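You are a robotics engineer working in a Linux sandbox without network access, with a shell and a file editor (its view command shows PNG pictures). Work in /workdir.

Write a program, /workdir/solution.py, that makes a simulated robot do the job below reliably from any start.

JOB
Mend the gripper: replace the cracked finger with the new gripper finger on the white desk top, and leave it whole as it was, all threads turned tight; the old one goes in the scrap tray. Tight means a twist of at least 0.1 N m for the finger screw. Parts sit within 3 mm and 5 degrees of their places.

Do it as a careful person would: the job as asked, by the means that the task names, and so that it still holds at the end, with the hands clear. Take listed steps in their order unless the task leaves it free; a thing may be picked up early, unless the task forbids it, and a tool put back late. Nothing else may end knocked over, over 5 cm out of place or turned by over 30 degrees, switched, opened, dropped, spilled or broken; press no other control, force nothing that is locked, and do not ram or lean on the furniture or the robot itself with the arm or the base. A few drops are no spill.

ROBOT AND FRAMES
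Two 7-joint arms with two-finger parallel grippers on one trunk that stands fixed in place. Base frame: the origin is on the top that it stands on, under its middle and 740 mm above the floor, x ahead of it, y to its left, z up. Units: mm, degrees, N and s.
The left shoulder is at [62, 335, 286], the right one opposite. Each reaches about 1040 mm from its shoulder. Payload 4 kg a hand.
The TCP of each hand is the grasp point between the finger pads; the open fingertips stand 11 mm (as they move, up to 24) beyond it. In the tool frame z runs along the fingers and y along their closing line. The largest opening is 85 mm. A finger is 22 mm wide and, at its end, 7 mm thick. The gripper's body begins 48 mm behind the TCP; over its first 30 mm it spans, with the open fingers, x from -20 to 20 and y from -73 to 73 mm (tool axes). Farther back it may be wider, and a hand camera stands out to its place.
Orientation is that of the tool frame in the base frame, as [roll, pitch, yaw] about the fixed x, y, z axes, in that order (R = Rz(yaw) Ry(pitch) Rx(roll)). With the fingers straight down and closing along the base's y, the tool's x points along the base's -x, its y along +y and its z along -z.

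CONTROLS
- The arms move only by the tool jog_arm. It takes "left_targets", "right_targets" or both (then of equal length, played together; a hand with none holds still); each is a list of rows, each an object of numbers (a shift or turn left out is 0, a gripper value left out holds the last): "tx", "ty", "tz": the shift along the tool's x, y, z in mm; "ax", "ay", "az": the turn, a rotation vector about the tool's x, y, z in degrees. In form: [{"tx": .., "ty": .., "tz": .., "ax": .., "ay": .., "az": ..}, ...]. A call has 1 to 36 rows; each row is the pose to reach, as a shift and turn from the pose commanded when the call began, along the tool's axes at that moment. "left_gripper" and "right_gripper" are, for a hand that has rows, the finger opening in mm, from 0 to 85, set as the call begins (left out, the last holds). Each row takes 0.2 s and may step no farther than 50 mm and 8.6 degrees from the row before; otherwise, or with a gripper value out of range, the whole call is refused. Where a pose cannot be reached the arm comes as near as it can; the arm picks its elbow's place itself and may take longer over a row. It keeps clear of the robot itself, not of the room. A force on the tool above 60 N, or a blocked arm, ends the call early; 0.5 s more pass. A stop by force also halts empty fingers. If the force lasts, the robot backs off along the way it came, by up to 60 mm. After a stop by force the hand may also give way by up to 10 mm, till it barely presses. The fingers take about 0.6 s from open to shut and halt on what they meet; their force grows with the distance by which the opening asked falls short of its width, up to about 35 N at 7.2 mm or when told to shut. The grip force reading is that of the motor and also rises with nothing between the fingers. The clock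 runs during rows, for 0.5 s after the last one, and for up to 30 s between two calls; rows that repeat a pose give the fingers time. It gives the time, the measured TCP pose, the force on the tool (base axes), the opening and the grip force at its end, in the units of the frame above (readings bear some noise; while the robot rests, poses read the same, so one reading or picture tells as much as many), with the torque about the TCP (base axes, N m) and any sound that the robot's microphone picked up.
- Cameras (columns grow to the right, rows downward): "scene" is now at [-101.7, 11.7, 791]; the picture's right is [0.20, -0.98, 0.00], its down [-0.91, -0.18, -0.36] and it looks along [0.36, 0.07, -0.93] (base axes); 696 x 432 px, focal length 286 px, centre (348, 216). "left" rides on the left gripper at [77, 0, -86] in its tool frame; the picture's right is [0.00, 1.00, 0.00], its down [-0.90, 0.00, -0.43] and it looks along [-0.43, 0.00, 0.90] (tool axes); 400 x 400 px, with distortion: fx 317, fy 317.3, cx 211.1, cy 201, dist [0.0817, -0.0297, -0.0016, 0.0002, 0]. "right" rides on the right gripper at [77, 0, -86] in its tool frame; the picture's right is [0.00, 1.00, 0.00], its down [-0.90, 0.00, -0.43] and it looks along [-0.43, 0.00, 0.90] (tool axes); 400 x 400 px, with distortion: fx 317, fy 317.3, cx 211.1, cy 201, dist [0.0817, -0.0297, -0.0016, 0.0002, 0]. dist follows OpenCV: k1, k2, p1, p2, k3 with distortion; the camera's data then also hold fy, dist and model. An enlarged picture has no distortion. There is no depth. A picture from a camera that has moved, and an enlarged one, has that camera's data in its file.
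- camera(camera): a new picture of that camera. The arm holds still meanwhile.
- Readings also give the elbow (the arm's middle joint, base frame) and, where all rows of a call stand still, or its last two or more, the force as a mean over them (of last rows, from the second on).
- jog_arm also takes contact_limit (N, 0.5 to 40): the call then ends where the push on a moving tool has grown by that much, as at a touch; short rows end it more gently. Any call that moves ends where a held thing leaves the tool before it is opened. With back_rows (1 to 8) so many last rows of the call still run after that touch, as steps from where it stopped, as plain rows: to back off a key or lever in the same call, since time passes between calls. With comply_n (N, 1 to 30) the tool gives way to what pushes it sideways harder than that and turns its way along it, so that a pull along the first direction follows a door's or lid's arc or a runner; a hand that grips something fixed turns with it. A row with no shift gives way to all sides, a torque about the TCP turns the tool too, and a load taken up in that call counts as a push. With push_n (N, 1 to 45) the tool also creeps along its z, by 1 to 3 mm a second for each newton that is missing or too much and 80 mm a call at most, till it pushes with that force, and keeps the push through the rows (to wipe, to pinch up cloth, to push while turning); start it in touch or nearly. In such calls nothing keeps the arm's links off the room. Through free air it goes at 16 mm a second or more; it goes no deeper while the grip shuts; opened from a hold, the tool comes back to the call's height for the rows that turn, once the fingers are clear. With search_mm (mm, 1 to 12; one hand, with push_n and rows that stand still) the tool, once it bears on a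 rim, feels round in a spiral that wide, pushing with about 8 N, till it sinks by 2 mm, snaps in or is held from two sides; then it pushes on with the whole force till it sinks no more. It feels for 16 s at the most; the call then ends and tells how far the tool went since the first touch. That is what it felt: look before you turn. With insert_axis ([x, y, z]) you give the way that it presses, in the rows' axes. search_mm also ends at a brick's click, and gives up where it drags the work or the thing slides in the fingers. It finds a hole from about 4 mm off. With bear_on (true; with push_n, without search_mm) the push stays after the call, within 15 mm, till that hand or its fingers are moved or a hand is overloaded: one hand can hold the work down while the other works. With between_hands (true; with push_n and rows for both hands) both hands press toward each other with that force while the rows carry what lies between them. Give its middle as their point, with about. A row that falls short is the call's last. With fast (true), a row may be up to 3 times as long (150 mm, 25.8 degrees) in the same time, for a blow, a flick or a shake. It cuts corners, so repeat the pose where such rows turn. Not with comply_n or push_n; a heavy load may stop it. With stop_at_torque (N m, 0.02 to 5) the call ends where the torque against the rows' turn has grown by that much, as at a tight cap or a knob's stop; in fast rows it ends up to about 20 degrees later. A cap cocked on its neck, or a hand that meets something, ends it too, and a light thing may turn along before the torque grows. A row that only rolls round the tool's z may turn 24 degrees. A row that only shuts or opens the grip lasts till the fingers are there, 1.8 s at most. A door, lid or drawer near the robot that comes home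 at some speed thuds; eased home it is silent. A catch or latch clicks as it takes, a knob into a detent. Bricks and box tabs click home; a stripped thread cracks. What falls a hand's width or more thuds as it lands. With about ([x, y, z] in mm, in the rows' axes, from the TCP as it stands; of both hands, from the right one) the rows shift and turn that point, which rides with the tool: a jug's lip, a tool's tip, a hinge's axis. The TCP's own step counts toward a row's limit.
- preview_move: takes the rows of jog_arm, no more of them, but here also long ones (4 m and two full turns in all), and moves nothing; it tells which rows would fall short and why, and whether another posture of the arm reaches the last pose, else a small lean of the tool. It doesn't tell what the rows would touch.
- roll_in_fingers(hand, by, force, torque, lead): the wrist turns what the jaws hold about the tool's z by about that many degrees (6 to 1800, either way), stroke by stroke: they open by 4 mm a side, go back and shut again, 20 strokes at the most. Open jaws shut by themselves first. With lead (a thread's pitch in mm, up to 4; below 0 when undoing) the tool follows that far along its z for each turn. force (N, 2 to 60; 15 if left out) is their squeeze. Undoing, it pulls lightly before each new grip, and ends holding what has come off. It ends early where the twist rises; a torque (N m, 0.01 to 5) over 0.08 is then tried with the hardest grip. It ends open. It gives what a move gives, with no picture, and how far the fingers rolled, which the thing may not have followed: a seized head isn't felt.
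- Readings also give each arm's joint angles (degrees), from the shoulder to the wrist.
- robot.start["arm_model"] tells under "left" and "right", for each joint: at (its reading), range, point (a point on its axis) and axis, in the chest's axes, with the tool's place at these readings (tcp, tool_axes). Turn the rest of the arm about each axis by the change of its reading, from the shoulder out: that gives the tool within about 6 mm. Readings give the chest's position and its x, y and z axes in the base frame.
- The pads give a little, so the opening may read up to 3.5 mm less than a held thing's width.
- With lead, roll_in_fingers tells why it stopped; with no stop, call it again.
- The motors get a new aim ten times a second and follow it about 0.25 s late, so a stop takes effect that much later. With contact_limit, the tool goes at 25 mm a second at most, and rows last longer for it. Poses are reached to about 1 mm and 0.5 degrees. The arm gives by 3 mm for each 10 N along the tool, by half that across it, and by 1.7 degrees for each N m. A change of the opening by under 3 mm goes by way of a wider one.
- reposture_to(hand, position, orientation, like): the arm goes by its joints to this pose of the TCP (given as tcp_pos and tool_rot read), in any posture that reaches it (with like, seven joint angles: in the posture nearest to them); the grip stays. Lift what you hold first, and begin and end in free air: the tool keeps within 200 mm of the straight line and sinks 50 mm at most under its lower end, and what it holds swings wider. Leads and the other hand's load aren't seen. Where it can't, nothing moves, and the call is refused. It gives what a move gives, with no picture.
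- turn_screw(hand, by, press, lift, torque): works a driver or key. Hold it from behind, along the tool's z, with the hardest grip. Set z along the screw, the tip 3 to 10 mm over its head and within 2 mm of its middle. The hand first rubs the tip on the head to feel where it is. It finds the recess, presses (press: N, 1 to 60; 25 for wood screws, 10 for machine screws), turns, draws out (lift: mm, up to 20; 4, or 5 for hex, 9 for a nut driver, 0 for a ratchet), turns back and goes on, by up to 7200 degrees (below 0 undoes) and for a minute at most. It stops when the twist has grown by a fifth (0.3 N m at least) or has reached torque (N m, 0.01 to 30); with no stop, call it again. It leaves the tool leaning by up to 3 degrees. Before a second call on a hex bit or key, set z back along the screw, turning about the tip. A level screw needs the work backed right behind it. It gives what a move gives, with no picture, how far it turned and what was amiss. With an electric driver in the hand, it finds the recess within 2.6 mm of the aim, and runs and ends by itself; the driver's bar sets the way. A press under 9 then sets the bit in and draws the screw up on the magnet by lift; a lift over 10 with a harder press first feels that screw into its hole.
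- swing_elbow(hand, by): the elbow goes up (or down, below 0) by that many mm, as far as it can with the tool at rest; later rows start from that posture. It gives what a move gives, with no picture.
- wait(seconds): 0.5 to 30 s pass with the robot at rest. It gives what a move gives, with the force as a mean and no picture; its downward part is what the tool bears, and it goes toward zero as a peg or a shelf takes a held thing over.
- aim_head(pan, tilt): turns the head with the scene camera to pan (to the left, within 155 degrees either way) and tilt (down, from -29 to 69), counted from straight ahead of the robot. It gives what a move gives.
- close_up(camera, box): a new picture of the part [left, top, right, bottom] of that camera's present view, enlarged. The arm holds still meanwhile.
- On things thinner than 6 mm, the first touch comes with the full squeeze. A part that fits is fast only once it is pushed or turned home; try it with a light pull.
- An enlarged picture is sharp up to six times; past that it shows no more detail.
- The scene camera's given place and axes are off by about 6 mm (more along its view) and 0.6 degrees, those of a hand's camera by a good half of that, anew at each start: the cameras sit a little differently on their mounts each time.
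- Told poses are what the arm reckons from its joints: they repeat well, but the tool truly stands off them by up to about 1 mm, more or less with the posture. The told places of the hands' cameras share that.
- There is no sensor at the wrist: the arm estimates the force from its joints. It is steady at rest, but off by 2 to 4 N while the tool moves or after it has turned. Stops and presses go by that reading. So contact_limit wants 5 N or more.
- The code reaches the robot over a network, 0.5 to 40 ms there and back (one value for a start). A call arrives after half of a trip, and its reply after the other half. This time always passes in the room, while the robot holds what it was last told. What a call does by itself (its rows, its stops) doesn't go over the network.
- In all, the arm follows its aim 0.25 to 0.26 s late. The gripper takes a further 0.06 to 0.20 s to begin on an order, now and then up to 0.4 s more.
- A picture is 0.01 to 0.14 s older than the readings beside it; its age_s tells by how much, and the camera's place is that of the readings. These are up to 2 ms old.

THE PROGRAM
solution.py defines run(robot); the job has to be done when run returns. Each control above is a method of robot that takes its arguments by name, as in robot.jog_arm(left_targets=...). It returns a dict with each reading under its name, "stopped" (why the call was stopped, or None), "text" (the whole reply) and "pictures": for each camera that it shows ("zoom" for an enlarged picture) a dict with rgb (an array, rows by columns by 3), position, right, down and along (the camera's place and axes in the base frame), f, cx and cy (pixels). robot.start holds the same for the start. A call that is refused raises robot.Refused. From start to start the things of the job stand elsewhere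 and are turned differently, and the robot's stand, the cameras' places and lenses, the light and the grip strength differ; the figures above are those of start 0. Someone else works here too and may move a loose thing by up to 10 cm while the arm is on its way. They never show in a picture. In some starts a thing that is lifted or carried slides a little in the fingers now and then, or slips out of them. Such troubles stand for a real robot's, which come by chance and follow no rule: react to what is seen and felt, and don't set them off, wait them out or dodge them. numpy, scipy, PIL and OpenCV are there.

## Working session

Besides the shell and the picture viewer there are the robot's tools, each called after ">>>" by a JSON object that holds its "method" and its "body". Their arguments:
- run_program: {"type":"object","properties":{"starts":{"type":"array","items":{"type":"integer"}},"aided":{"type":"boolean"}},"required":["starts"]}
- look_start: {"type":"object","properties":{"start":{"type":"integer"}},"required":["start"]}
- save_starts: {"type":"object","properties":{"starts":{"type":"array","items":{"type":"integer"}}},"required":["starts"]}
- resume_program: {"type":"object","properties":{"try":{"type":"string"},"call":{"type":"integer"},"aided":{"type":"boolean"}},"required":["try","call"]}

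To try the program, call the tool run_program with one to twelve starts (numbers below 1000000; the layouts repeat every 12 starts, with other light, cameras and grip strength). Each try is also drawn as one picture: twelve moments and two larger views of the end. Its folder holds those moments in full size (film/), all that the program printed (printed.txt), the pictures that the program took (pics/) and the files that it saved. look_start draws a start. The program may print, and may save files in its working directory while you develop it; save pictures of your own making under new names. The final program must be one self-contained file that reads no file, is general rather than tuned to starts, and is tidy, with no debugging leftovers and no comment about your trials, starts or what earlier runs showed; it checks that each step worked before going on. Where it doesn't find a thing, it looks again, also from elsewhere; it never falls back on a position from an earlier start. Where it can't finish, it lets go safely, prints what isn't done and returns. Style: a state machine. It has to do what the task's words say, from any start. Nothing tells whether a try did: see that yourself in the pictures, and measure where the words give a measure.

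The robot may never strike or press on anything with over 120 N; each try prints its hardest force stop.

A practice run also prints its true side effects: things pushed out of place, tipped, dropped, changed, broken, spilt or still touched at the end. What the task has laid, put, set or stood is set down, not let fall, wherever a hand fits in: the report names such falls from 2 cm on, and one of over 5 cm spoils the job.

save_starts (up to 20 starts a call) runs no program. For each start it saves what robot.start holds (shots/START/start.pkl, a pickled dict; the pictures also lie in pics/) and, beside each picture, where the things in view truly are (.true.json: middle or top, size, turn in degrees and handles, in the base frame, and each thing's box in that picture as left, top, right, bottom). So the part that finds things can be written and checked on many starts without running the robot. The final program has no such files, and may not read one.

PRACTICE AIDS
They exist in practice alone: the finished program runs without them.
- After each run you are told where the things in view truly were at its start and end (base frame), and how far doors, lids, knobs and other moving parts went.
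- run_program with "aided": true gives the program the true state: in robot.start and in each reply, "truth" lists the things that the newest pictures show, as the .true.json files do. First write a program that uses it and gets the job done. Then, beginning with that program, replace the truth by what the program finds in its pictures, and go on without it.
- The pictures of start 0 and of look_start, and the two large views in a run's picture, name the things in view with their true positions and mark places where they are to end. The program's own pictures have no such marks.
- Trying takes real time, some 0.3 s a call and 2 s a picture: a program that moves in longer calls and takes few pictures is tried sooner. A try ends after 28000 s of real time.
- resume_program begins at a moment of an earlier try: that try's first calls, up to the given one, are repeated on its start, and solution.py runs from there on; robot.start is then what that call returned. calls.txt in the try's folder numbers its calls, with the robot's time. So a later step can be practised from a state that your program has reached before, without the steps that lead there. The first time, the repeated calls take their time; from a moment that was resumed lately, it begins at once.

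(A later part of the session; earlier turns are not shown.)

>>> {"method": "run_program", "body": {"starts": [49,53,50,48,59,63,64,68], "aided": true}}

```text
start 49: the program ran to its end; ended at 683 s after 372 calls; force stops 0; side effects: lab goggles was pushed out of place; picture: runs/046_start49/film.png
truly, at the start (base frame, mm): gripper finger middle [44.0, 112.0, 35.0], turned -66.0 degrees; gripper finger middle [190.0, 29.0, 109.0], turned 90.0 degrees; cracked finger middle [190.0, -69.0, 109.0], turned -90.0 degrees; scrap tray top [213.0, 232.0, 4.0], turned -92.0 degrees; leaflet middle [464.0, -40.0, 133.0], turned -83.0 degrees; tape measure middle [760.0, 440.0, 33.0], turned 115.0 degrees; scrap tray middle [213.0, 232.0, 14.0], turned -92.0 degrees; cross screwdriver middle [209.0, -229.0, 15.0], turned -33.0 degrees
truly, at the end (base frame, mm): gripper finger middle [190.0, -69.0, 109.0], turned -90.0 degrees; gripper finger middle [190.0, 29.0, 109.0], turned 90.0 degrees; finger screw middle [209.0, 232.0, 13.0], turned 124.0 degrees; finger screw middle [145.0, -238.0, 4.0], turned -68.0 degrees; cracked finger middle [212.0, 231.0, 39.0], turned -30.0 degrees; scrap tray top [213.0, 232.0, 4.0], turned -92.0 degrees; leaflet middle [494.0, -287.0, 133.0], turned -44.0 degrees
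h -90.29486101543425
AIM 0 [ 0.26 -0.04  0.  ]
undo_screws: the screwdriver has shifted in the jaws
== recover call 105 t 179 cpu 10
== undo_screws call 106 t 180 cpu 10
TIP [ -2.65   0.28 155.99] azimuth -90.29486101543425
AIM 0 [ 0.12 -0.16  0.  ]
AIM 1 [ 0.24 -0.2   0.  ]
== take_old_finger call 252 t 501 cpu 11
take_old_finger: the screwdriver has slipped out of the fingers
== recover call 253 t 507 cpu 12
== find_lost call 254 t 508 cpu 12
== take_old_finger call 260 t 510 cpu 12
== scrap_old_finger call 270 t 527 cpu 14
short -0.4999999999999989
== take_new_finger call 279 t 543 cpu 14
== fit_new_finger call 290 t 561 cpu 16
short -0.09999999999999454
== align_new_finger call 297 t 570 cpu 16
holes [[ 0.05  0.37  0.  ]
 [-0.03  0.4   0.  ]] [0.62 0.59]
== take_screw call 300 t 579 cpu 17
heads [[ 2.05 -0.18  8.  ]
 [ 1.48 -0.71  8.  ]] [0.48 0.38]
== set_screw call 312 t 599 cpu 17
set_screw: the screw has slipped out of the fingers
== recover call 314 t 604 cpu 18
== take_screw call 315 t 605 cpu 18
heads [[ 3.13  1.71  8.  ]
 [ 1.41 -0.22  8.  ]] [0.12 0.35]
take_screw: a screw is missing from the old finger
== recover call 320 t 612 cpu 19
== take_screw call 320 t 612 cpu 19
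heads [[ 3.15  1.6   8.  ]
 [ 1.51 -0.18  8.  ]] [0.12 0.35]
take_screw: a screw is missing from the old finger
== recover call 325 t 615 cpu 19
== take_screw call 325 t 615 cpu 19
heads [[ 2.78  1.57  8.  ]
 [ 1.05 -0.2   8.  ]] [0.12 0.36]
take_screw: a screw is missing from the old finger
== recover call 330 t 619 cpu 20
== retrieve_driver call 330 t 619 cpu 20
== lay_driver call 340 t 638 cpu 21
== take_screw call 348 t 651 cpu 21
heads [[ 2.78  1.64  8.  ]
 [ 1.01 -0.26  8.  ]] [0.11 0.35]
take_screw: a screw is missing from the old finger
== recover call 356 t 666 cpu 22
== take_screw call 356 t 666 cpu 22
heads [[ 3.05  1.99  8.  ]
 [ 1.21 -0.19  8.  ]] [0.12 0.35]
take_screw: a screw is missing from the old finger
== recover call 361 t 669 cpu 23
== take_screw call 361 t 669 cpu 23
heads [[ 3.25  1.86  8.  ]
 [ 1.55 -0.2   8.  ]] [0.11 0.35]
take_screw: a screw is missing from the old finger
== recover call 366 t 673 cpu 24
== take_screw call 366 t 673 cpu 24
heads [[ 3.49  1.97  8.  ]
 [ 1.84 -0.11  8.  ]] [0.11 0.34]
take_screw: a screw is missing from the old finger
== recover call 371 t 677 cpu 24
== give_up call 371 t 677 cpu 24
Not done: put both screws in the new finger; tighten both screws; check that both screws are tight; check the work.
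end call 372 t 682.8

start 53: the program ran to its end; ended at 1686 s after 945 calls; force stops 0; side effects: none; picture: runs/046_start53/film.png
truly, at the start (base frame, mm): gripper finger middle [79.0, 186.0, 35.0], turned -1.0 degrees; gripper finger middle [190.0, 29.0, 109.0], turned 90.0 degrees; cracked finger middle [190.0, -69.0, 109.0], turned -90.0 degrees; scrap tray top [242.0, 201.0, 4.0], turned -80.0 degrees; leaflet middle [479.0, -56.0, 133.0], turned -83.0 degrees; cross screwdriver middle [239.0, -158.0, 15.0], turned 26.0 degrees; tape measure middle [760.0, 440.0, 33.0], turned 115.0 degrees; scrap tray middle [242.0, 201.0, 14.0], turned -80.0 degrees
truly, at the end (base frame, mm): gripper finger middle [190.0, -69.0, 109.0], turned -90.0 degrees; gripper finger middle [190.0, 29.0, 109.0], turned 90.0 degrees; finger screw middle [190.0, -67.0, 77.0], turned 87.0 degrees; finger screw middle [190.0, -89.0, 77.0], turned -102.0 degrees; cracked finger middle [242.0, 202.0, 39.0], turned -30.0 degrees; scrap tray top [242.0, 201.0, 4.0], turned -80.0 degrees; leaflet middle [479.0, -56.0, 133.0], turned -83.0 degrees; safety goggles middle [530.0, -460.0, 37.0], turned -105.0 degrees
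r call 248 t 532 cpu 13
== fit_new_finger call 257 t 541 cpu 14
short 0.19339828220179767
== align_new_finger call 264 t 551 cpu 14
holes [[ 3.02 -0.09  0.  ]
 [ 3.12 -0.1   0.  ]] [0.55 0.54]
holes [[0.36 0.33 0.  ]
 [0.49 0.34 0.  ]] [0.63 0.56]
== take_screw call 277 t 565 cpu 14
heads [[2.35 0.78 8.  ]
 [2.23 0.36 8.  ]] [0.66 0.46]
== set_screw call 289 t 580 cpu 15
try 0 0 -0.48498078453063315
in 1.0150192154693651
== take_screw call 298 t 592 cpu 16
heads [[7.52 1.86 8.  ]
 [3.15 0.27 8.  ]] [0.11 0.24]
take_screw: a screw is missing from the old finger
== recover call 304 t 601 cpu 16
== take_screw call 304 t 601 cpu 16
heads [[7.57 1.82 8.  ]
 [3.15 0.1  8.  ]] [0.11 0.28]
== set_screw call 316 t 619 cpu 17
try 0 0 0.0467974414730894
in -0.7532025585269082
== tighten_screws call 325 t 630 cpu 18
TIP [  0.67   0.06 155.5 ] azimuth -10.31894090644441
AIM 1 [-0.47 -0.66  0.  ]
AIM 0 [ 0.04 -0.11  0.  ]
tighten_screws: the screwdriver has shifted in the jaws
== recover call 413 t 805 cpu 18
== tighten_screws call 414 t 806 cpu 18
TIP [  3.22   0.34 155.37] azimuth -10.31894090644441
AIM 0 [-0.22 -0.03  0.  ]
AIM 1 [ 0.1 -0.2  0. ]
== check_screws call 495 t 969 cpu 19
TIP [  3.42   0.21 155.57] azimuth -10.31894090644441
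AIM 0 [ 0.14 -0.01  0.  ]
AIM 1 [ 0.11 -0.28  0.  ]
== pass_driver_back call 525 t 1006 cpu 20
pass_driver_back: the screwdriver has slipped out of the fingers
== recover call 526 t 1010 cpu 20
== find_lost call 527 t 1011 cpu 20
find_lost: the screwdriver is nowhere to be seen
== recover call 579 t 1096 cpu 24
== find_lost call 579 t 1096 cpu 24
find_lost: the screwdriver is nowhere to be seen
== recover call 631 t 1179 cpu 28
== find_lost call 631 t 1179 cpu 28
find_lost: the screwdriver is nowhere to be seen
== recover call 683 t 1263 cpu 33
== find_lost call 683 t 1263 cpu 33
find_lost: the screwdriver is nowhere to be seen
== recover call 735 t 1347 cpu 37
== find_lost call 735 t 1347 cpu 37
find_lost: the screwdriver is nowhere to be seen
== recover call 787 t 1432 cpu 42
== find_lost call 787 t 1432 cpu 42
find_lost: the screwdriver is nowhere to be seen
== recover call 839 t 1516 cpu 46
== find_lost call 839 t 1516 cpu 46
find_lost: the screwdriver is nowhere to be seen
== recover call 891 t 1600 cpu 51
== find_lost call 891 t 1600 cpu 51
find_lost: the screwdriver is nowhere to be seen
== recover call 943 t 1684 cpu 55
== give_up call 943 t 1684 cpu 55
Not done: check the work; put the screwdriver back.
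end call 944 t 1686.2

start 50: the program ran to its end; ended at 966 s after 502 calls; force stops 0; side effects: none; picture: runs/046_start50/film.png
truly, at the start (base frame, mm): gripper finger middle [116.0, -109.0, 35.0], turned -176.0 degrees; gripper finger middle [190.0, -171.0, 109.0], turned 90.0 degrees; cracked finger middle [190.0, -269.0, 109.0], turned -90.0 degrees; scrap tray top [246.0, 14.0, 4.0], turned -85.0 degrees; safety goggles middle [530.0, -660.0, 37.0], turned -105.0 degrees; leaflet middle [485.0, -238.0, 133.0], turned -83.0 degrees; scrap tray middle [246.0, 14.0, 14.0], turned -85.0 degrees; cross screwdriver middle [189.0, -438.0, 15.0], turned -2.0 degrees
truly, at the end (base frame, mm): gripper finger middle [190.0, -269.0, 109.0], turned -90.0 degrees; gripper finger middle [190.0, -171.0, 109.0], turned 90.0 degrees; cracked finger middle [246.0, 15.0, 39.0], turned -151.0 degrees; scrap tray top [246.0, 14.0, 4.0], turned -85.0 degrees; cross screwdriver middle [186.0, -436.0, 13.0], turned 1.0 degrees
== rise call 0 t 0 cpu 0
== survey call 4 t 17 cpu 0
== calibrate call 14 t 18 cpu 4
CAL right [ 190.2 -270.1   74. ] yaw -89.9 tilt 0 [ 0.57 -1.61 -1.69  0.3   0.33  0.16]
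   REFUSED reposture_to reposture_to was refused: it found no way there; nothing moved
   REFUSED reposture_to reposture_to was refused: it found no way there; nothing moved
   REFUSED reposture_to reposture_to was refused: it found no way there; nothing moved
   REFUSED reposture_to reposture_to was refused: it found no way there; nothing moved
CAL left [ 190.6 -268.4   74. ] yaw -89.7 tilt 0 [-0.24 -0.22  1.19  0.3  -0.33 -0.14]
== pick_driver call 42 t 83 cpu 7
== pass_driver call 51 t 105 cpu 9
== undo_screws call 62 t 132 cpu 9
TIP [  1.59  -0.51 156.09] azimuth -49.946272216912234
AIM 0 [ 0.44 -0.24  0.  ]
AIM 1 [ 0.23 -0.22  0.  ]
== take_old_finger call 208 t 453 cpu 10
== scrap_old_finger call 219 t 468 cpu 12
short -0.7999999999999834
== take_new_finger call 227 t 481 cpu 13
== fit_new_finger call 236 t 490 cpu 14
short 0.19999999999998952
== align_new_finger call 243 t 501 cpu 15
holes [[0.43 0.17 0.  ]
 [0.32 0.12 0.  ]] [0.61 0.57]
== take_screw call 245 t 503 cpu 15
heads [[ 1.49 -0.74  8.  ]
 [ 1.31 -0.74  8.  ]] [0.59 0.47]
== set_screw call 257 t 521 cpu 16
try 0 0 -0.09999999999999432
in -0.7999999999999996
== take_screw call 266 t 532 cpu 16
heads [[ 4.83 -1.42  8.  ]
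 [ 2.26 -0.36  8.  ]] [0.13 0.49]
== set_screw call 290 t 566 cpu 20
try 0 0 -0.14032426627872496
in -0.5403242662787329
== tighten_screws call 300 t 580 cpu 20
TIP [  0.57   0.48 155.6 ] azimuth -49.946272216912234
AIM 1 [ 0.07 -0.38  0.  ]
AIM 0 [ 0.16 -0.28  0.  ]
AIM 1 [ 0.25 -0.4   0.  ]
== check_screws call 443 t 882 cpu 21
TIP [  0.07   0.79 155.5 ] azimuth -49.946272216912234
AIM 0 [ 0.91 -0.19  0.  ]
AIM 1 [ 0.08 -0.08  0.  ]
== pass_driver_back call 473 t 916 cpu 21
== lay_driver call 481 t 938 cpu 22
== inspect call 490 t 959 cpu 22
== leave call 498 t 966 cpu 23
The gripper is mended.
end call 498 t 965.8

start 48: the program ran to its end; ended at 983 s after 492 calls; force stops 0; side effects: none; picture: runs/046_start48/film.png
truly, at the start (base frame, mm): gripper finger middle [174.0, -121.0, 35.0], turned 86.0 degrees; gripper finger middle [110.0, -29.0, 109.0], turned -90.0 degrees; cracked finger middle [110.0, 69.0, 109.0], turned 90.0 degrees; scrap tray top [45.0, -176.0, 4.0], turned 39.0 degrees; screw holder middle [247.0, 50.0, 7.0], turned 54.0 degrees
truly, at the end (base frame, mm): gripper finger middle [110.0, 69.0, 109.0], turned 90.0 degrees; gripper finger middle [110.0, -29.0, 109.0], turned -90.0 degrees; finger screw middle [110.0, -27.0, 77.0], turned 90.0 degrees; finger screw middle [110.0, -49.0, 77.0], turned 90.0 degrees; cracked finger middle [43.0, -175.0, 39.0], turned 148.0 degrees; scrap tray top [45.0, -176.0, 4.0], turned 39.0 degrees
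== rise call 0 t 0 cpu 0
== survey call 4 t 18 cpu 1
== calibrate call 12 t 19 cpu 2
CAL left [110.1  70.   74. ] yaw 90.2 tilt 0 [-2.49 -2.84  0.86 -0.3  -0.12  0.03]
CAL right [108.9  68.2  74. ] yaw 90.1 tilt 0 [ 1.83  0.64 -1.76 -0.19  0.13 -0.03]
== pick_driver call 37 t 81 cpu 6
== pass_driver call 47 t 104 cpu 7
== undo_screws call 56 t 125 cpu 8
TIP [ -1.5    0.25 156.4 ] azimuth 90.0986486460366
AIM 0 [-0.16  0.18  0.  ]
AIM 1 [ 0.09 -0.04  0.  ]
== take_old_finger call 211 t 467 cpu 9
== scrap_old_finger call 223 t 488 cpu 12
short 0.20000000000000195
== take_new_finger call 231 t 500 cpu 13
== fit_new_finger call 240 t 512 cpu 15
short -0.4000000000000057
== align_new_finger call 247 t 521 cpu 15
holes [[ 0.11 -0.11  0.  ]
 [ 0.05 -0.25  0.  ]] [0.6  0.56]
== take_screw call 249 t 526 cpu 15
heads [[ 1.   -1.32  8.  ]
 [ 0.7  -1.29  8.  ]] [0.44 0.39]
== set_screw call 261 t 546 cpu 17
try 0 0 -0.4999999999999984
in -0.9000000000000057
== take_screw call 270 t 560 cpu 17
heads [[-1.6   1.97  8.  ]
 [ 0.01 -0.34  8.  ]] [0.11 0.37]
== set_screw call 283 t 584 cpu 18
try 0 0 4.345425370439927e-16
in -0.2999999999999985
== tighten_screws call 292 t 595 cpu 18
TIP [ -2.68   0.06 156.09] azimuth 90.0986486460366
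AIM 1 [-0.47  0.17  0.  ]
AIM 0 [-0.21  0.26  0.  ]
AIM 1 [-0.01  0.13 -0.  ]
== check_screws call 438 t 902 cpu 19
TIP [ -2.9   -0.66 155.89] azimuth 90.0986486460366
AIM 0 [-0.22  0.01  0.  ]
AIM 1 [-0.   -0.18  0.  ]
== pass_driver_back call 470 t 941 cpu 20
== lay_driver call 479 t 964 cpu 20
== inspect call 486 t 976 cpu 21
== leave call 492 t 983 cpu 22
The gripper is mended.
end call 492 t 983.1

start 59: the program ran to its end; ended at 705 s after 359 calls; force stops 0; side effects: none; picture: runs/046_start59/film.png
truly, at the start (base frame, mm): gripper finger middle [222.0, -95.0, 35.0], turned -131.0 degrees; gripper finger middle [110.0, -29.0, 109.0], turned -90.0 degrees; cracked finger middle [110.0, 69.0, 109.0], turned 90.0 degrees; scrap tray top [53.0, -170.0, 4.0], turned 95.0 degrees; screw holder middle [244.0, 67.0, 7.0], turned 103.0 degrees; cross screwdriver middle [226.0, 225.0, 15.0], turned 161.0 degrees
truly, at the end (base frame, mm): gripper finger middle [111.0, 68.0, 108.0], turned 98.0 degrees; gripper finger middle [110.0, -29.0, 109.0], turned -90.0 degrees; finger screw middle [110.0, -27.0, 77.0], turned 90.0 degrees; finger screw middle [110.0, -49.0, 77.0], turned 90.0 degrees; cracked finger middle [54.0, -169.0, 39.0], turned 180.0 degrees; scrap tray top [53.0, -170.0, 4.0], turned 95.0 degrees; cross screwdriver middle [228.0, 221.0, 11.0], turned 163.0 degrees
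= find_lost call 213 t 482 cpu 11
== take_old_finger call 221 t 483 cpu 11
== scrap_old_finger call 231 t 498 cpu 14
short 8.700000000000003
== take_new_finger call 240 t 512 cpu 14
take_new_finger: the new finger has slipped out of the fingers
== recover call 250 t 524 cpu 15
== find_lost call 251 t 525 cpu 15
== take_new_finger call 257 t 530 cpu 18
== fit_new_finger call 270 t 559 cpu 25
short 3.511112605663982
== align_new_finger call 276 t 566 cpu 25
holes [[ 2.09 -1.29  0.  ]
 [-0.51 -2.68  0.  ]] [0. 0.]
align_new_finger: the new finger's holes are not to be seen
== recover call 278 t 569 cpu 26
== find_lost call 278 t 569 cpu 26
== align_new_finger call 284 t 573 cpu 28
holes [[-6.03 -0.34  0.  ]
 [-5.79  1.01  0.  ]] [0.   0.01]
align_new_finger: the new finger's holes are not to be seen
== recover call 286 t 581 cpu 28
== find_lost call 286 t 581 cpu 28
== align_new_finger call 292 t 586 cpu 30
holes [[-4.47 -0.27  0.  ]
 [-5.44 -0.13  0.  ]] [0.   0.01]
align_new_finger: the new finger's holes are not to be seen
== recover call 294 t 594 cpu 31
== find_lost call 294 t 594 cpu 31
== align_new_finger call 304 t 608 cpu 36
holes [[-5.17 -1.07  0.  ]
 [-5.94  0.41  0.  ]] [0.   0.01]
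align_new_finger: the new finger's holes are not to be seen
== recover call 307 t 619 cpu 36
== find_lost call 307 t 619 cpu 36
== retrieve_driver call 313 t 625 cpu 38
== lay_driver call 322 t 643 cpu 39
== align_new_finger call 331 t 664 cpu 39
   REFUSED reposture_to reposture_to was refused: it found no way there; nothing moved
align_new_finger: no clear way for the left arm
== recover call 331 t 664 cpu 39
== align_new_finger call 331 t 664 cpu 39
holes [[-4.36  0.46  0.  ]
 [-6.05  1.54  0.  ]] [0.   0.01]
align_new_finger: the new finger's holes are not to be seen
== recover call 336 t 673 cpu 39
== find_lost call 336 t 673 cpu 39
== align_new_finger call 342 t 679 cpu 42
holes [[3.21 0.67 0.  ]
 [3.17 1.72 0.  ]] [0. 0.]
align_new_finger: the new finger's holes are not to be seen
== recover call 344 t 686 cpu 42
== find_lost call 344 t 686 cpu 42
== align_new_finger call 350 t 692 cpu 44
holes [[-6.13  6.06  0.  ]
 [-6.09  3.44  0.  ]] [0.   0.01]
align_new_finger: the new finger's holes are not to be seen
== recover call 352 t 700 cpu 44
== find_lost call 352 t 700 cpu 44
== give_up call 358 t 705 cpu 46
Not done: align the new finger; put both screws in the new finger; tighten both screws; check that both screws are tight; check the work.
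end call 358 t 705.2

start 63: the program ran to its end; ended at 1132 s after 562 calls; force stops 0; side effects: none; picture: runs/046_start63/film.png
truly, at the start (base frame, mm): gripper finger middle [309.0, -158.0, 35.0], turned -145.0 degrees; gripper finger middle [190.0, -171.0, 109.0], turned 90.0 degrees; cracked finger middle [190.0, -269.0, 109.0], turned -90.0 degrees; scrap tray top [211.0, 25.0, 4.0], turned 62.0 degrees; safety goggles middle [530.0, -660.0, 37.0], turned -105.0 degrees; leaflet middle [512.0, -175.0, 133.0], turned -81.0 degrees
truly, at the end (base frame, mm): gripper finger middle [190.0, -269.0, 109.0], turned -90.0 degrees; gripper finger middle [190.0, -171.0, 109.0], turned 90.0 degrees; finger screw middle [190.0, -151.0, 77.0], turned -90.0 degrees; finger screw middle [190.0, -267.0, 77.0], turned -172.0 degrees; finger screw middle [190.0, -289.0, 77.0], turned -161.0 degrees; cracked finger middle [210.0, 25.0, 39.0], turned -30.0 degrees; scrap tray top [211.0, 25.0, 4.0], turned 62.0 degrees
61 t 127 cpu 8
TIP [  4.03  -0.5  156.07] azimuth 10.090995260996635
AIM 0 [-0.24  0.4   0.  ]
AIM 1 [0.21 0.36 0.  ]
== take_old_finger call 214 t 476 cpu 10
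== scrap_old_finger call 243 t 531 cpu 16
   REFUSED reposture_to reposture_to was refused: it found no way there; nothing moved
   REFUSED reposture_to reposture_to was refused: it found no way there; nothing moved
   REFUSED reposture_to reposture_to was refused: it found no way there; nothing moved
   REFUSED reposture_to reposture_to was refused: it found no way there; nothing moved
   REFUSED reposture_to reposture_to was refused: it found no way there; nothing moved
   REFUSED reposture_to reposture_to was refused: it found no way there; nothing moved
short -0.48888739433601835
== take_new_finger call 252 t 549 cpu 17
== fit_new_finger call 261 t 563 cpu 18
short -0.3888873943360245
== align_new_finger call 268 t 576 cpu 19
align_new_finger: no arm can reach to look at the finger
== recover call 268 t 576 cpu 19
== align_new_finger call 268 t 576 cpu 19
align_new_finger: no arm can reach to look at the finger
== recover call 268 t 576 cpu 19
== align_new_finger call 268 t 576 cpu 19
align_new_finger: no arm can reach to look at the finger
== recover call 268 t 576 cpu 19
== align_new_finger call 268 t 576 cpu 19
align_new_finger: no arm can reach to look at the finger
== recover call 268 t 576 cpu 19
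== pass_driver_back call 268 t 576 cpu 19
== lay_driver call 278 t 601 cpu 19
== align_new_finger call 287 t 621 cpu 20
holes [[-0.16 -0.22  0.  ]
 [-0.25 -0.2   0.  ]] [0.63 0.58]
== take_screw call 290 t 629 cpu 20
heads [[ 2.63 -0.12  8.  ]
 [ 2.35  0.46  8.  ]] [0.58 0.45]
== set_screw call 303 t 647 cpu 21
try 0 0 0.0999999999999962
in -1.000000000000004
== take_screw call 312 t 660 cpu 21
heads [[2.6  0.09 8.  ]
 [2.25 0.14 8.  ]] [0.13 0.45]
== set_screw call 324 t 674 cpu 22
try 0 0 0.05563837233729885
in -0.7443616276626999
== pick_driver call 333 t 686 cpu 22
== pass_driver call 343 t 702 cpu 23
== tighten_screws call 354 t 728 cpu 23
TIP [  3.89  -0.89 155.97] azimuth 10.090995260996635
AIM 1 [-0.07  0.38  0.  ]
AIM 0 [-0.13  0.35  0.  ]
AIM 1 [-0.01  0.39  0.  ]
== check_screws call 498 t 1045 cpu 24
TIP [  5.35  -0.31 155.54] azimuth 10.090995260996635
AIM 0 [0.35 0.46 0.  ]
AIM 1 [0.14 0.37 0.  ]
== pass_driver_back call 528 t 1082 cpu 24
== lay_driver call 541 t 1110 cpu 25
== inspect call 550 t 1130 cpu 25
== leave call 556 t 1132 cpu 26
The gripper is mended.
end call 556 t 1131.9

start 64: the program ran to its end; ended at 1108 s after 553 calls; force stops 0; side effects: none; picture: runs/046_start64/film.png
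truly, at the start (base frame, mm): gripper finger middle [113.0, 12.0, 35.0], turned -32.0 degrees; gripper finger middle [190.0, -71.0, 109.0], turned 90.0 degrees; cracked finger middle [190.0, -169.0, 109.0], turned -90.0 degrees; scrap tray top [238.0, 148.0, 4.0], turned -106.0 degrees; leaflet middle [470.0, -38.0, 133.0], turned -80.0 degrees; safety goggles middle [530.0, -560.0, 37.0], turned -105.0 degrees; cross screwdriver middle [261.0, -330.0, 15.0], turned -7.0 degrees; leaflet middle [841.0, -120.0, 133.0], turned 90.0 degrees; scrap tray middle [238.0, 148.0, 14.0], turned -106.0 degrees
truly, at the end (base frame, mm): gripper finger middle [190.0, -169.0, 109.0], turned -90.0 degrees; gripper finger middle [190.0, -71.0, 109.0], turned 90.0 degrees; cracked finger middle [239.0, 150.0, 39.0], turned -60.0 degrees; scrap tray top [238.0, 148.0, 4.0], turned -106.0 degrees
== rise call 0 t 0 cpu 0
== survey call 4 t 18 cpu 1
== calibrate call 12 t 20 cpu 5
CAL right [ 190.4 -168.6   74. ] yaw -90.3 tilt 0 [ 1.05  0.3  -4.63  0.   -0.11 -0.08]
CAL left [ 190.  -169.4   74. ] yaw -90.0 tilt 0 [ 0.64 -3.07  3.9   0.24  0.28  0.1 ]
== pick_driver call 37 t 82 cpu 8
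== pass_driver call 48 t 104 cpu 9
== undo_screws call 58 t 132 cpu 10
TIP [  1.87  -0.6  155.5 ] azimuth -10.348620625124653
AIM 0 [0.22 0.2  0.  ]
AIM 1 [0.16 0.14 0.  ]
== take_old_finger call 213 t 480 cpu 11
== scrap_old_finger call 224 t 494 cpu 13
short 0.6111126056639762
== take_new_finger call 232 t 504 cpu 13
== pass_driver_back call 232 t 504 cpu 17
== lay_driver call 241 t 531 cpu 18
== take_new_finger call 249 t 551 cpu 18
== stop_over call 260 t 572 cpu 23
== take_new_finger call 267 t 582 cpu 23
== fit_new_finger call 277 t 595 cpu 24
short 13.5
== align_new_finger call 285 t 606 cpu 25
holes [[ 0.05 -0.36  0.  ]
 [-0.1  -0.36  0.  ]] [0.62 0.55]
== take_screw call 287 t 608 cpu 25
heads [[ 1.45 -0.1   8.  ]
 [ 1.68 -0.43  8.  ]] [0.54 0.42]
== set_screw call 302 t 632 cpu 26
try 0 0 -0.09999999999999432
in -0.5000000000000016
== take_screw call 312 t 646 cpu 26
heads [[ 4.28 -1.48  8.  ]
 [ 3.26 -0.73  8.  ]] [0.1  0.43]
== set_screw call 325 t 662 cpu 27
try 0 0 0.1712906198014944
in -0.5287093801985079
== pick_driver call 335 t 675 cpu 27
== pass_driver call 345 t 691 cpu 28
== tighten_screws call 356 t 719 cpu 28
TIP [  1.66   0.07 155.89] azimuth -10.348620625124653
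AIM 1 [ 0.05 -0.1   0.  ]
AIM 0 [0.15 0.23 0.  ]
AIM 1 [ 0.13 -0.08  0.  ]
== check_screws call 500 t 1028 cpu 29
TIP [  1.24  -0.3  155.3 ] azimuth -10.348620625124653
AIM 0 [-0.14 -0.1   0.  ]
AIM 1 [-0.02 -0.27  0.  ]
== pass_driver_back call 530 t 1063 cpu 30
== lay_driver call 538 t 1082 cpu 30
== inspect call 546 t 1102 cpu 31
== leave call 553 t 1108 cpu 32
The gripper is mended.
end call 553 t 1107.8

start 68: the program ran to its end; ended at 977 s after 495 calls; force stops 0; side effects: none; picture: runs/046_start68/film.png
truly, at the start (base frame, mm): gripper finger middle [530.0, -203.0, 35.0], turned 33.0 degrees; gripper finger middle [410.0, 71.0, 109.0], turned -90.0 degrees; finger screw middle [410.0, 167.0, 77.0], turned 90.0 degrees; finger screw middle [410.0, 189.0, 77.0], turned 90.0 degrees; cracked finger middle [410.0, 169.0, 109.0], turned 90.0 degrees; scrap tray top [370.0, -132.0, 4.0], turned 91.0 degrees; scrap tray middle [370.0, -132.0, 14.0], turned 91.0 degrees; cross screwdriver middle [408.0, 358.0, 15.0], turned -173.0 degrees; leaflet middle [189.0, 39.0, 133.0], turned 87.0 degrees; screw holder middle [564.0, 54.0, 7.0], turned 64.0 degrees
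truly, at the end (base frame, mm): gripper finger middle [410.0, 169.0, 109.0], turned 90.0 degrees; gripper finger middle [410.0, 71.0, 109.0], turned -90.0 degrees; finger screw middle [410.0, 73.0, 77.0], turned 90.0 degrees; finger screw middle [410.0, 51.0, 77.0], turned 90.0 degrees; finger screw middle [410.0, 167.0, 77.0], turned 1.0 degrees; finger screw middle [410.0, 189.0, 77.0], turned 8.0 degrees; cracked finger middle [370.0, -133.0, 39.0], turned 30.0 degrees; scrap tray top [370.0, -132.0, 4.0], turned 91.0 degrees; safety goggles middle [70.0, 560.0, 37.0], turned 75.0 degrees
== rise call 0 t 0 cpu 0
== survey call 4 t 19 cpu 0
== calibrate call 12 t 20 cpu 2
CAL left [411.2 169.4  74. ] yaw 89.7 tilt 0 [ 0.18 -3.4   0.63 -0.21 -0.07 -0.05]
CAL right [410.3 168.4  74. ] yaw 89.9 tilt 0 [ 0.07  0.1  -5.85 -0.22 -0.1  -0.08]
== pick_driver call 37 t 77 cpu 5
== pass_driver call 47 t 103 cpu 7
== undo_screws call 57 t 132 cpu 8
TIP [ -1.91   1.22 155.89] azimuth 89.85372915435809
AIM 0 [-0.09 -0.06  0.  ]
AIM 1 [ 0.07 -0.39  0.  ]
== take_old_finger call 212 t 476 cpu 9
== scrap_old_finger call 224 t 498 cpu 11
short 0.29999999999999893
== take_new_finger call 232 t 510 cpu 12
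== fit_new_finger call 242 t 521 cpu 13
short 0.011112605663981423
== align_new_finger call 248 t 531 cpu 14
holes [[ 0.12  0.17  0.  ]
 [-0.03 -0.05  0.  ]] [0.63 0.56]
== take_screw call 250 t 533 cpu 14
heads [[ 1.95 -0.64  8.  ]
 [ 2.16 -0.29  8.  ]] [0.55 0.39]
== set_screw call 262 t 545 cpu 15
try 0 0 -0.09999999999999432
in -1.0999999999999943
== take_screw call 271 t 556 cpu 15
heads [[ 4.94 -1.87  8.  ]
 [ 2.55 -0.55  8.  ]] [0.12 0.4 ]
== set_screw call 283 t 569 cpu 16
try 0 0 -0.10492933982781912
in -0.004929339827824952
== tighten_screws call 292 t 579 cpu 17
TIP [ -2.3    0.62 155.69] azimuth 89.85372915435809
AIM 1 [-0.3  -0.06  0.  ]
AIM 0 [-0.35  0.01  0.  ]
AIM 1 [-0.18  0.18  0.  ]
== check_screws call 441 t 892 cpu 18
TIP [ -2.57  -0.11 155.49] azimuth 89.85372915435809
AIM 0 [ 0.3 -0.4  0. ]
AIM 1 [-0.5  -0.08  0.  ]
== pass_driver_back call 471 t 926 cpu 18
== lay_driver call 480 t 946 cpu 19
== inspect call 489 t 968 cpu 19
== leave call 495 t 977 cpu 20
The gripper is mended.
end call 495 t 977.1
```

View /workdir/runs/046_start49/film.png

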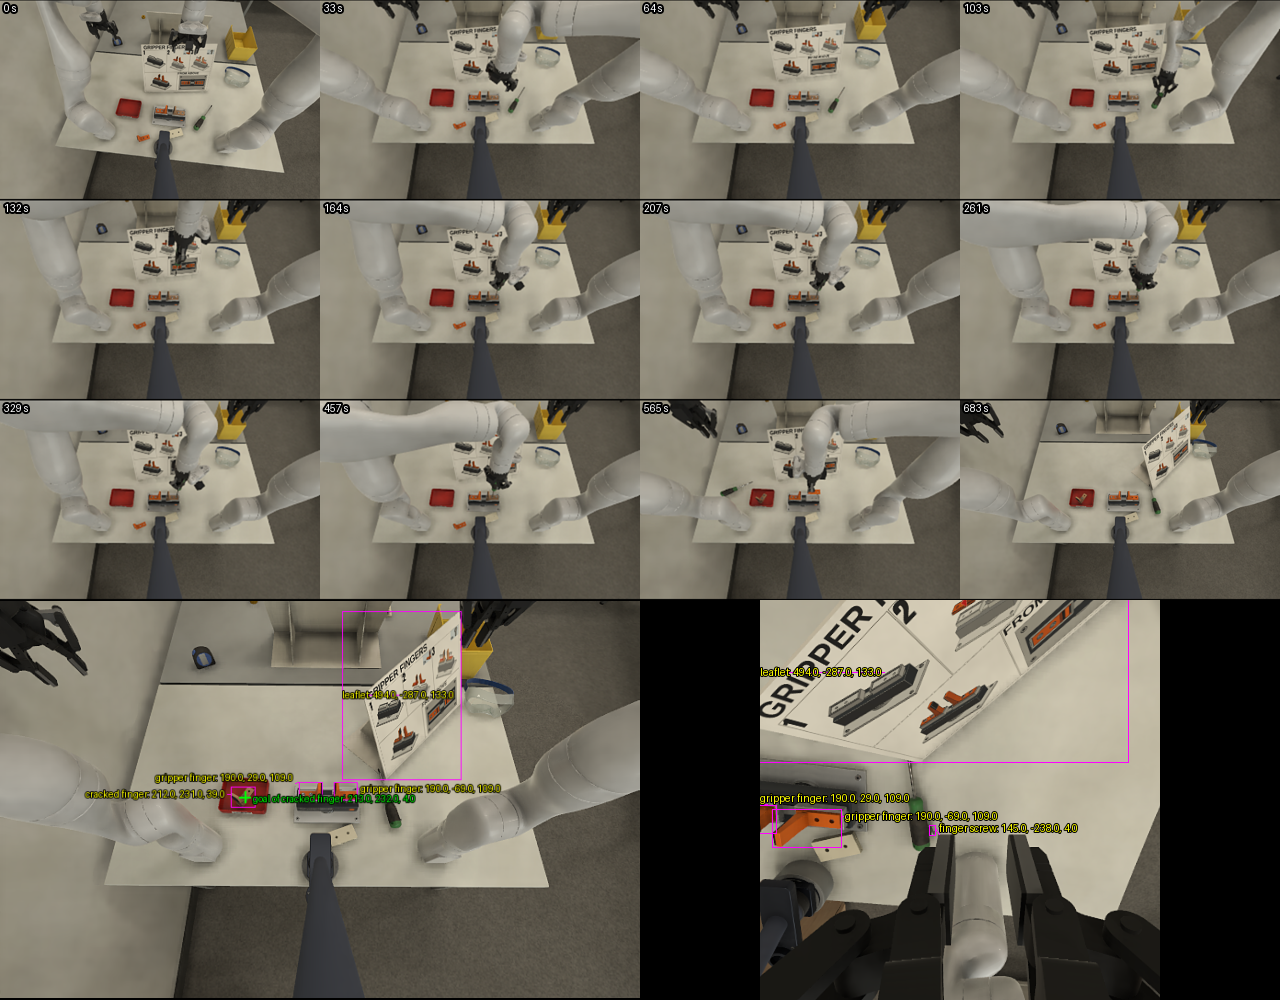

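```bash
cd /workdir; awk '/== take_old_finger/{f=1} /== scrap/{f=0} f' runs/046_start49/log.txt | cut -c1-190 | head -16; awk '/== set_screw/{f=1} f' runs/046_start49/log.txt | cut -c1-230 | head -7;  awk '/== retrieve/{f=1} f' runs/046_start49/log.txt | cut -c1-190 | head -26
```

```text
== take_old_finger call 252 t 501 cpu 11
  253 repos t 507.0 l [294.9, 377.8, 443.7] [179.9, -0.3, 16.4] F [0.0, -1.6, 0.6] op 0.0 20.4 q [-6, -10, 4, 90, 1, 99, -6] like [-30, -15, 0, 89, 0, 106, 0] STOP stopped (left hand): the h
take_old_finger: the screwdriver has slipped out of the fingers
== recover call 253 t 507 cpu 12
  254 jog_a t 508.1 l [295.1, 377.7, 443.8] [179.9, -0.3, 16.4] F [0.0, -1.5, 0.7] op 20.0 0.1 q [-6, -10, 4, 90, 1, 99, -6]   
== find_lost call 254 t 508 cpu 12
  255 repos t 509.5 l [377.6, 290.3, 429.7] [179.9, 0.0, -6.9] F [-1.1, -0.1, 0.0] op 20.0 0.0 q [3, 1, -4, 83, 0, 96, 0] like [7, 1, 0, 83, 0, 96, 0]  
  256 close_up scene t None
  257 close_up scene t None
  258 close_up scene t None
  259 close_up scene t None
  260 close_up scene t None
CAND screwdriver [(1.0, '[229.1 486.1  17.7] yaw -60.6 tilt 3'), (0.87, '[271.  394.5  17.9] yaw 110.9 tilt 3')]
== take_old_finger call 260 t 510 cpu 12
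  261 repos t 518.9 r [191.1, -44.4, 279.4] [179.9, 0.0, -90.1] F [-0.5, 0.6, 0.8] op 46.5 0.1 q [126, 4, 66, 110, -4, 68, -149] like [129, 8, 70, 109, -8, 69, -146]  
  262 jog_a t 520.0 r [191.2, -44.4, 279.3] [179.9, 0.0, -90.1] F [-0.5, 0.6, 1.0] op 38.4 0.0 q [126, 4, 66, 110, -4, 68, -149]   
== set_screw call 312 t 599 cpu 17
  313 repos t 602.3 r [252.2, -159.0, 308.0] [180.0, 0.0, -90.1] F [-0.6, -0.1, -1.7] op 10.8 24.8 q [85, -9, 37, 113, 6, 74, -140] like [93, -9, 43, 112, 6, 75, -142]  
  314 repos t 604.3 r [201.8, -101.0, 210.3] [179.9, -0.2, -89.7] F [0.6, 0.1, -0.2] op 0.0 20.1 q [108, 2, 52, 125, -2, 54, -144] like [117, 9, 62, 127, -10, 50, -138] STOP stopped (right hand): the held thing left the tool; the 
set_screw: the screw has slipped out of the fingers
== recover call 314 t 604 cpu 18
  315 jog_a t 605.4 r [201.7, -101.0, 211.1] [179.9, -0.3, -89.3] F [-0.4, -0.5, 0.7] op 20.0 0.1 q [108, 2, 52, 125, -2, 54, -144]   
== take_screw call 315 t 605 cpu 18
== retrieve_driver call 330 t 619 cpu 20
  331 repos t 625.7 r [377.2, -291.8, 430.6] [-179.9, -0.1, 6.8] F [0.0, 0.6, -2.9] op 22.1 0.1 q [12, 1, 6, 83, 0, 96, 0] like [7, 1, 0, 83, 0, 96, 0]  
  332 repos t 629.2 l [324.5, 397.3, 171.1] [165.9, 11.9, -63.0] F [1.1, -0.7, 0.2] op 20.0 0.1 q [-28, 22, -27, 114, 15, 65, 54] like [-28, 21, -26, 115, 14, 65, 55]  
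  333 jog_a t 630.1 l [324.4, 397.3, 171.1] [165.9, 11.9, -63.0] F [1.3, -0.7, -0.3] op 46.0 0.0 q [-28, 22, -27, 114, 15, 65, 54]   
  334 close_up left t None
CAND screwdriver [(1.0, '[231.3 491.2  17.7] yaw -62.6 tilt 3'), (0.7, '[279.9 407.5  18.2] yaw 122.6 tilt 3')]
  335 jog_a t 631.2 l [300.4, 404.5, 100.1] [165.7, 11.8, -64.9] F [0.7, 0.2, -0.1] op 46.0 0.0 q [-27, 28, -24, 124, 22, 51, 51]   
  336 close_up left t None
CAND screwdriver [(1.0, '[230.1 490.1  17.7] yaw -61.5 tilt 3')]
  337 jog_a t 632.0 l [288.2, 407.3, 62.0] [165.7, 11.8, -63.8] F [0.4, -1.1, 0.6] op 46.0 0.1 q [-26, 33, -21, 127, 25, 43, 46]   
  338 jog_a t 634.9 l [278.2, 409.6, 29.4] [165.9, 11.7, -63.9] F [0.5, 1.6, 1.0] op 46.0 0.3 q [-23, 37, -17, 130, 30, 35, 43]   
PRESS short 0.26
  339 jog_a t 636.0 l [278.4, 409.7, 29.5] [165.8, 11.9, -63.9] F [0.1, 0.7, 1.3] op 28.1 24.8 q [-23, 37, -17, 130, 30, 35, 43]   
  340 jog_a t 637.5 l [278.3, 409.8, 119.2] [165.8, 11.9, -63.9] F [-1.4, -0.2, -5.6] op 28.1 24.7 q [-30, 23, -25, 126, 20, 52, 53]   
== lay_driver call 340 t 638 cpu 21
  341 repos t 639.8 r [285.5, -460.4, 430.2] [-179.9, 0.2, -30.0] F [0.0, 0.6, -1.2] op 22.1 0.1 q [-27, -7, 3, 90, 0, 97, 0] like [-30, -7, 0, 90, 0, 97, 0]  
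  342 repos t 644.6 l [230.8, -135.7, 239.3] [165.7, 11.6, -35.9] F [-1.2, 0.9, -1.5] op 28.1 25.1 q [58, 31, -2, 80, -18, 75, -19] like [59, 31, 0, 79, -18, 75, -19]  
  343 repos t 645.9 l [202.4, -222.3, 121.2] [166.5, 11.0, -36.2] F [-0.9, 0.2, 2.3] op 28.1 24.6 q [66, 46, -1, 74, -19, 64, -22] like [66, 47, 0, 74, -20, 64, -21]  
  344 jog_a t 647.2 l [203.7, -220.7, 46.5] [167.5, 10.7, -35.9] F [-2.0, 0.8, 2.6] op 27.1 25.1 q [66, 52, -1, 77, -19, 55, -20]   
  345 jog_a t 648.5 l [203.6, -221.8, 42.7] [167.8, 10.3, -35.9] F [0.6, -0.7, -0.4] op 27.1 24.8 q [66, 53, -1, 77, -19, 54, -21]  STOP stopped in row 4 (left hand): the force on the tool c
PRESS short 16.57
  346 jog_a t 649.4 l [203.8, -222.0, 43.9] [167.8, 10.2, -35.9] F [1.3, 0.7, -0.4] op 45.5 0.6 q [66, 53, -1, 77, -19, 54, -21]   
  347 jog_a t 650.9 l [248.5, -207.5, 172.6] [165.5, 11.6, -36.2] F [0.6, -0.7, -0.3] op 45.5 0.1 q [60, 44, -1, 68, -18, 72, -20]   
  348 close_up left t None
CAND screwdriver [(1.0, '[ 129.6 -148.9   17.7] yaw -40.7 tilt 3')]
== take_screw call 348 t 651 cpu 21
```

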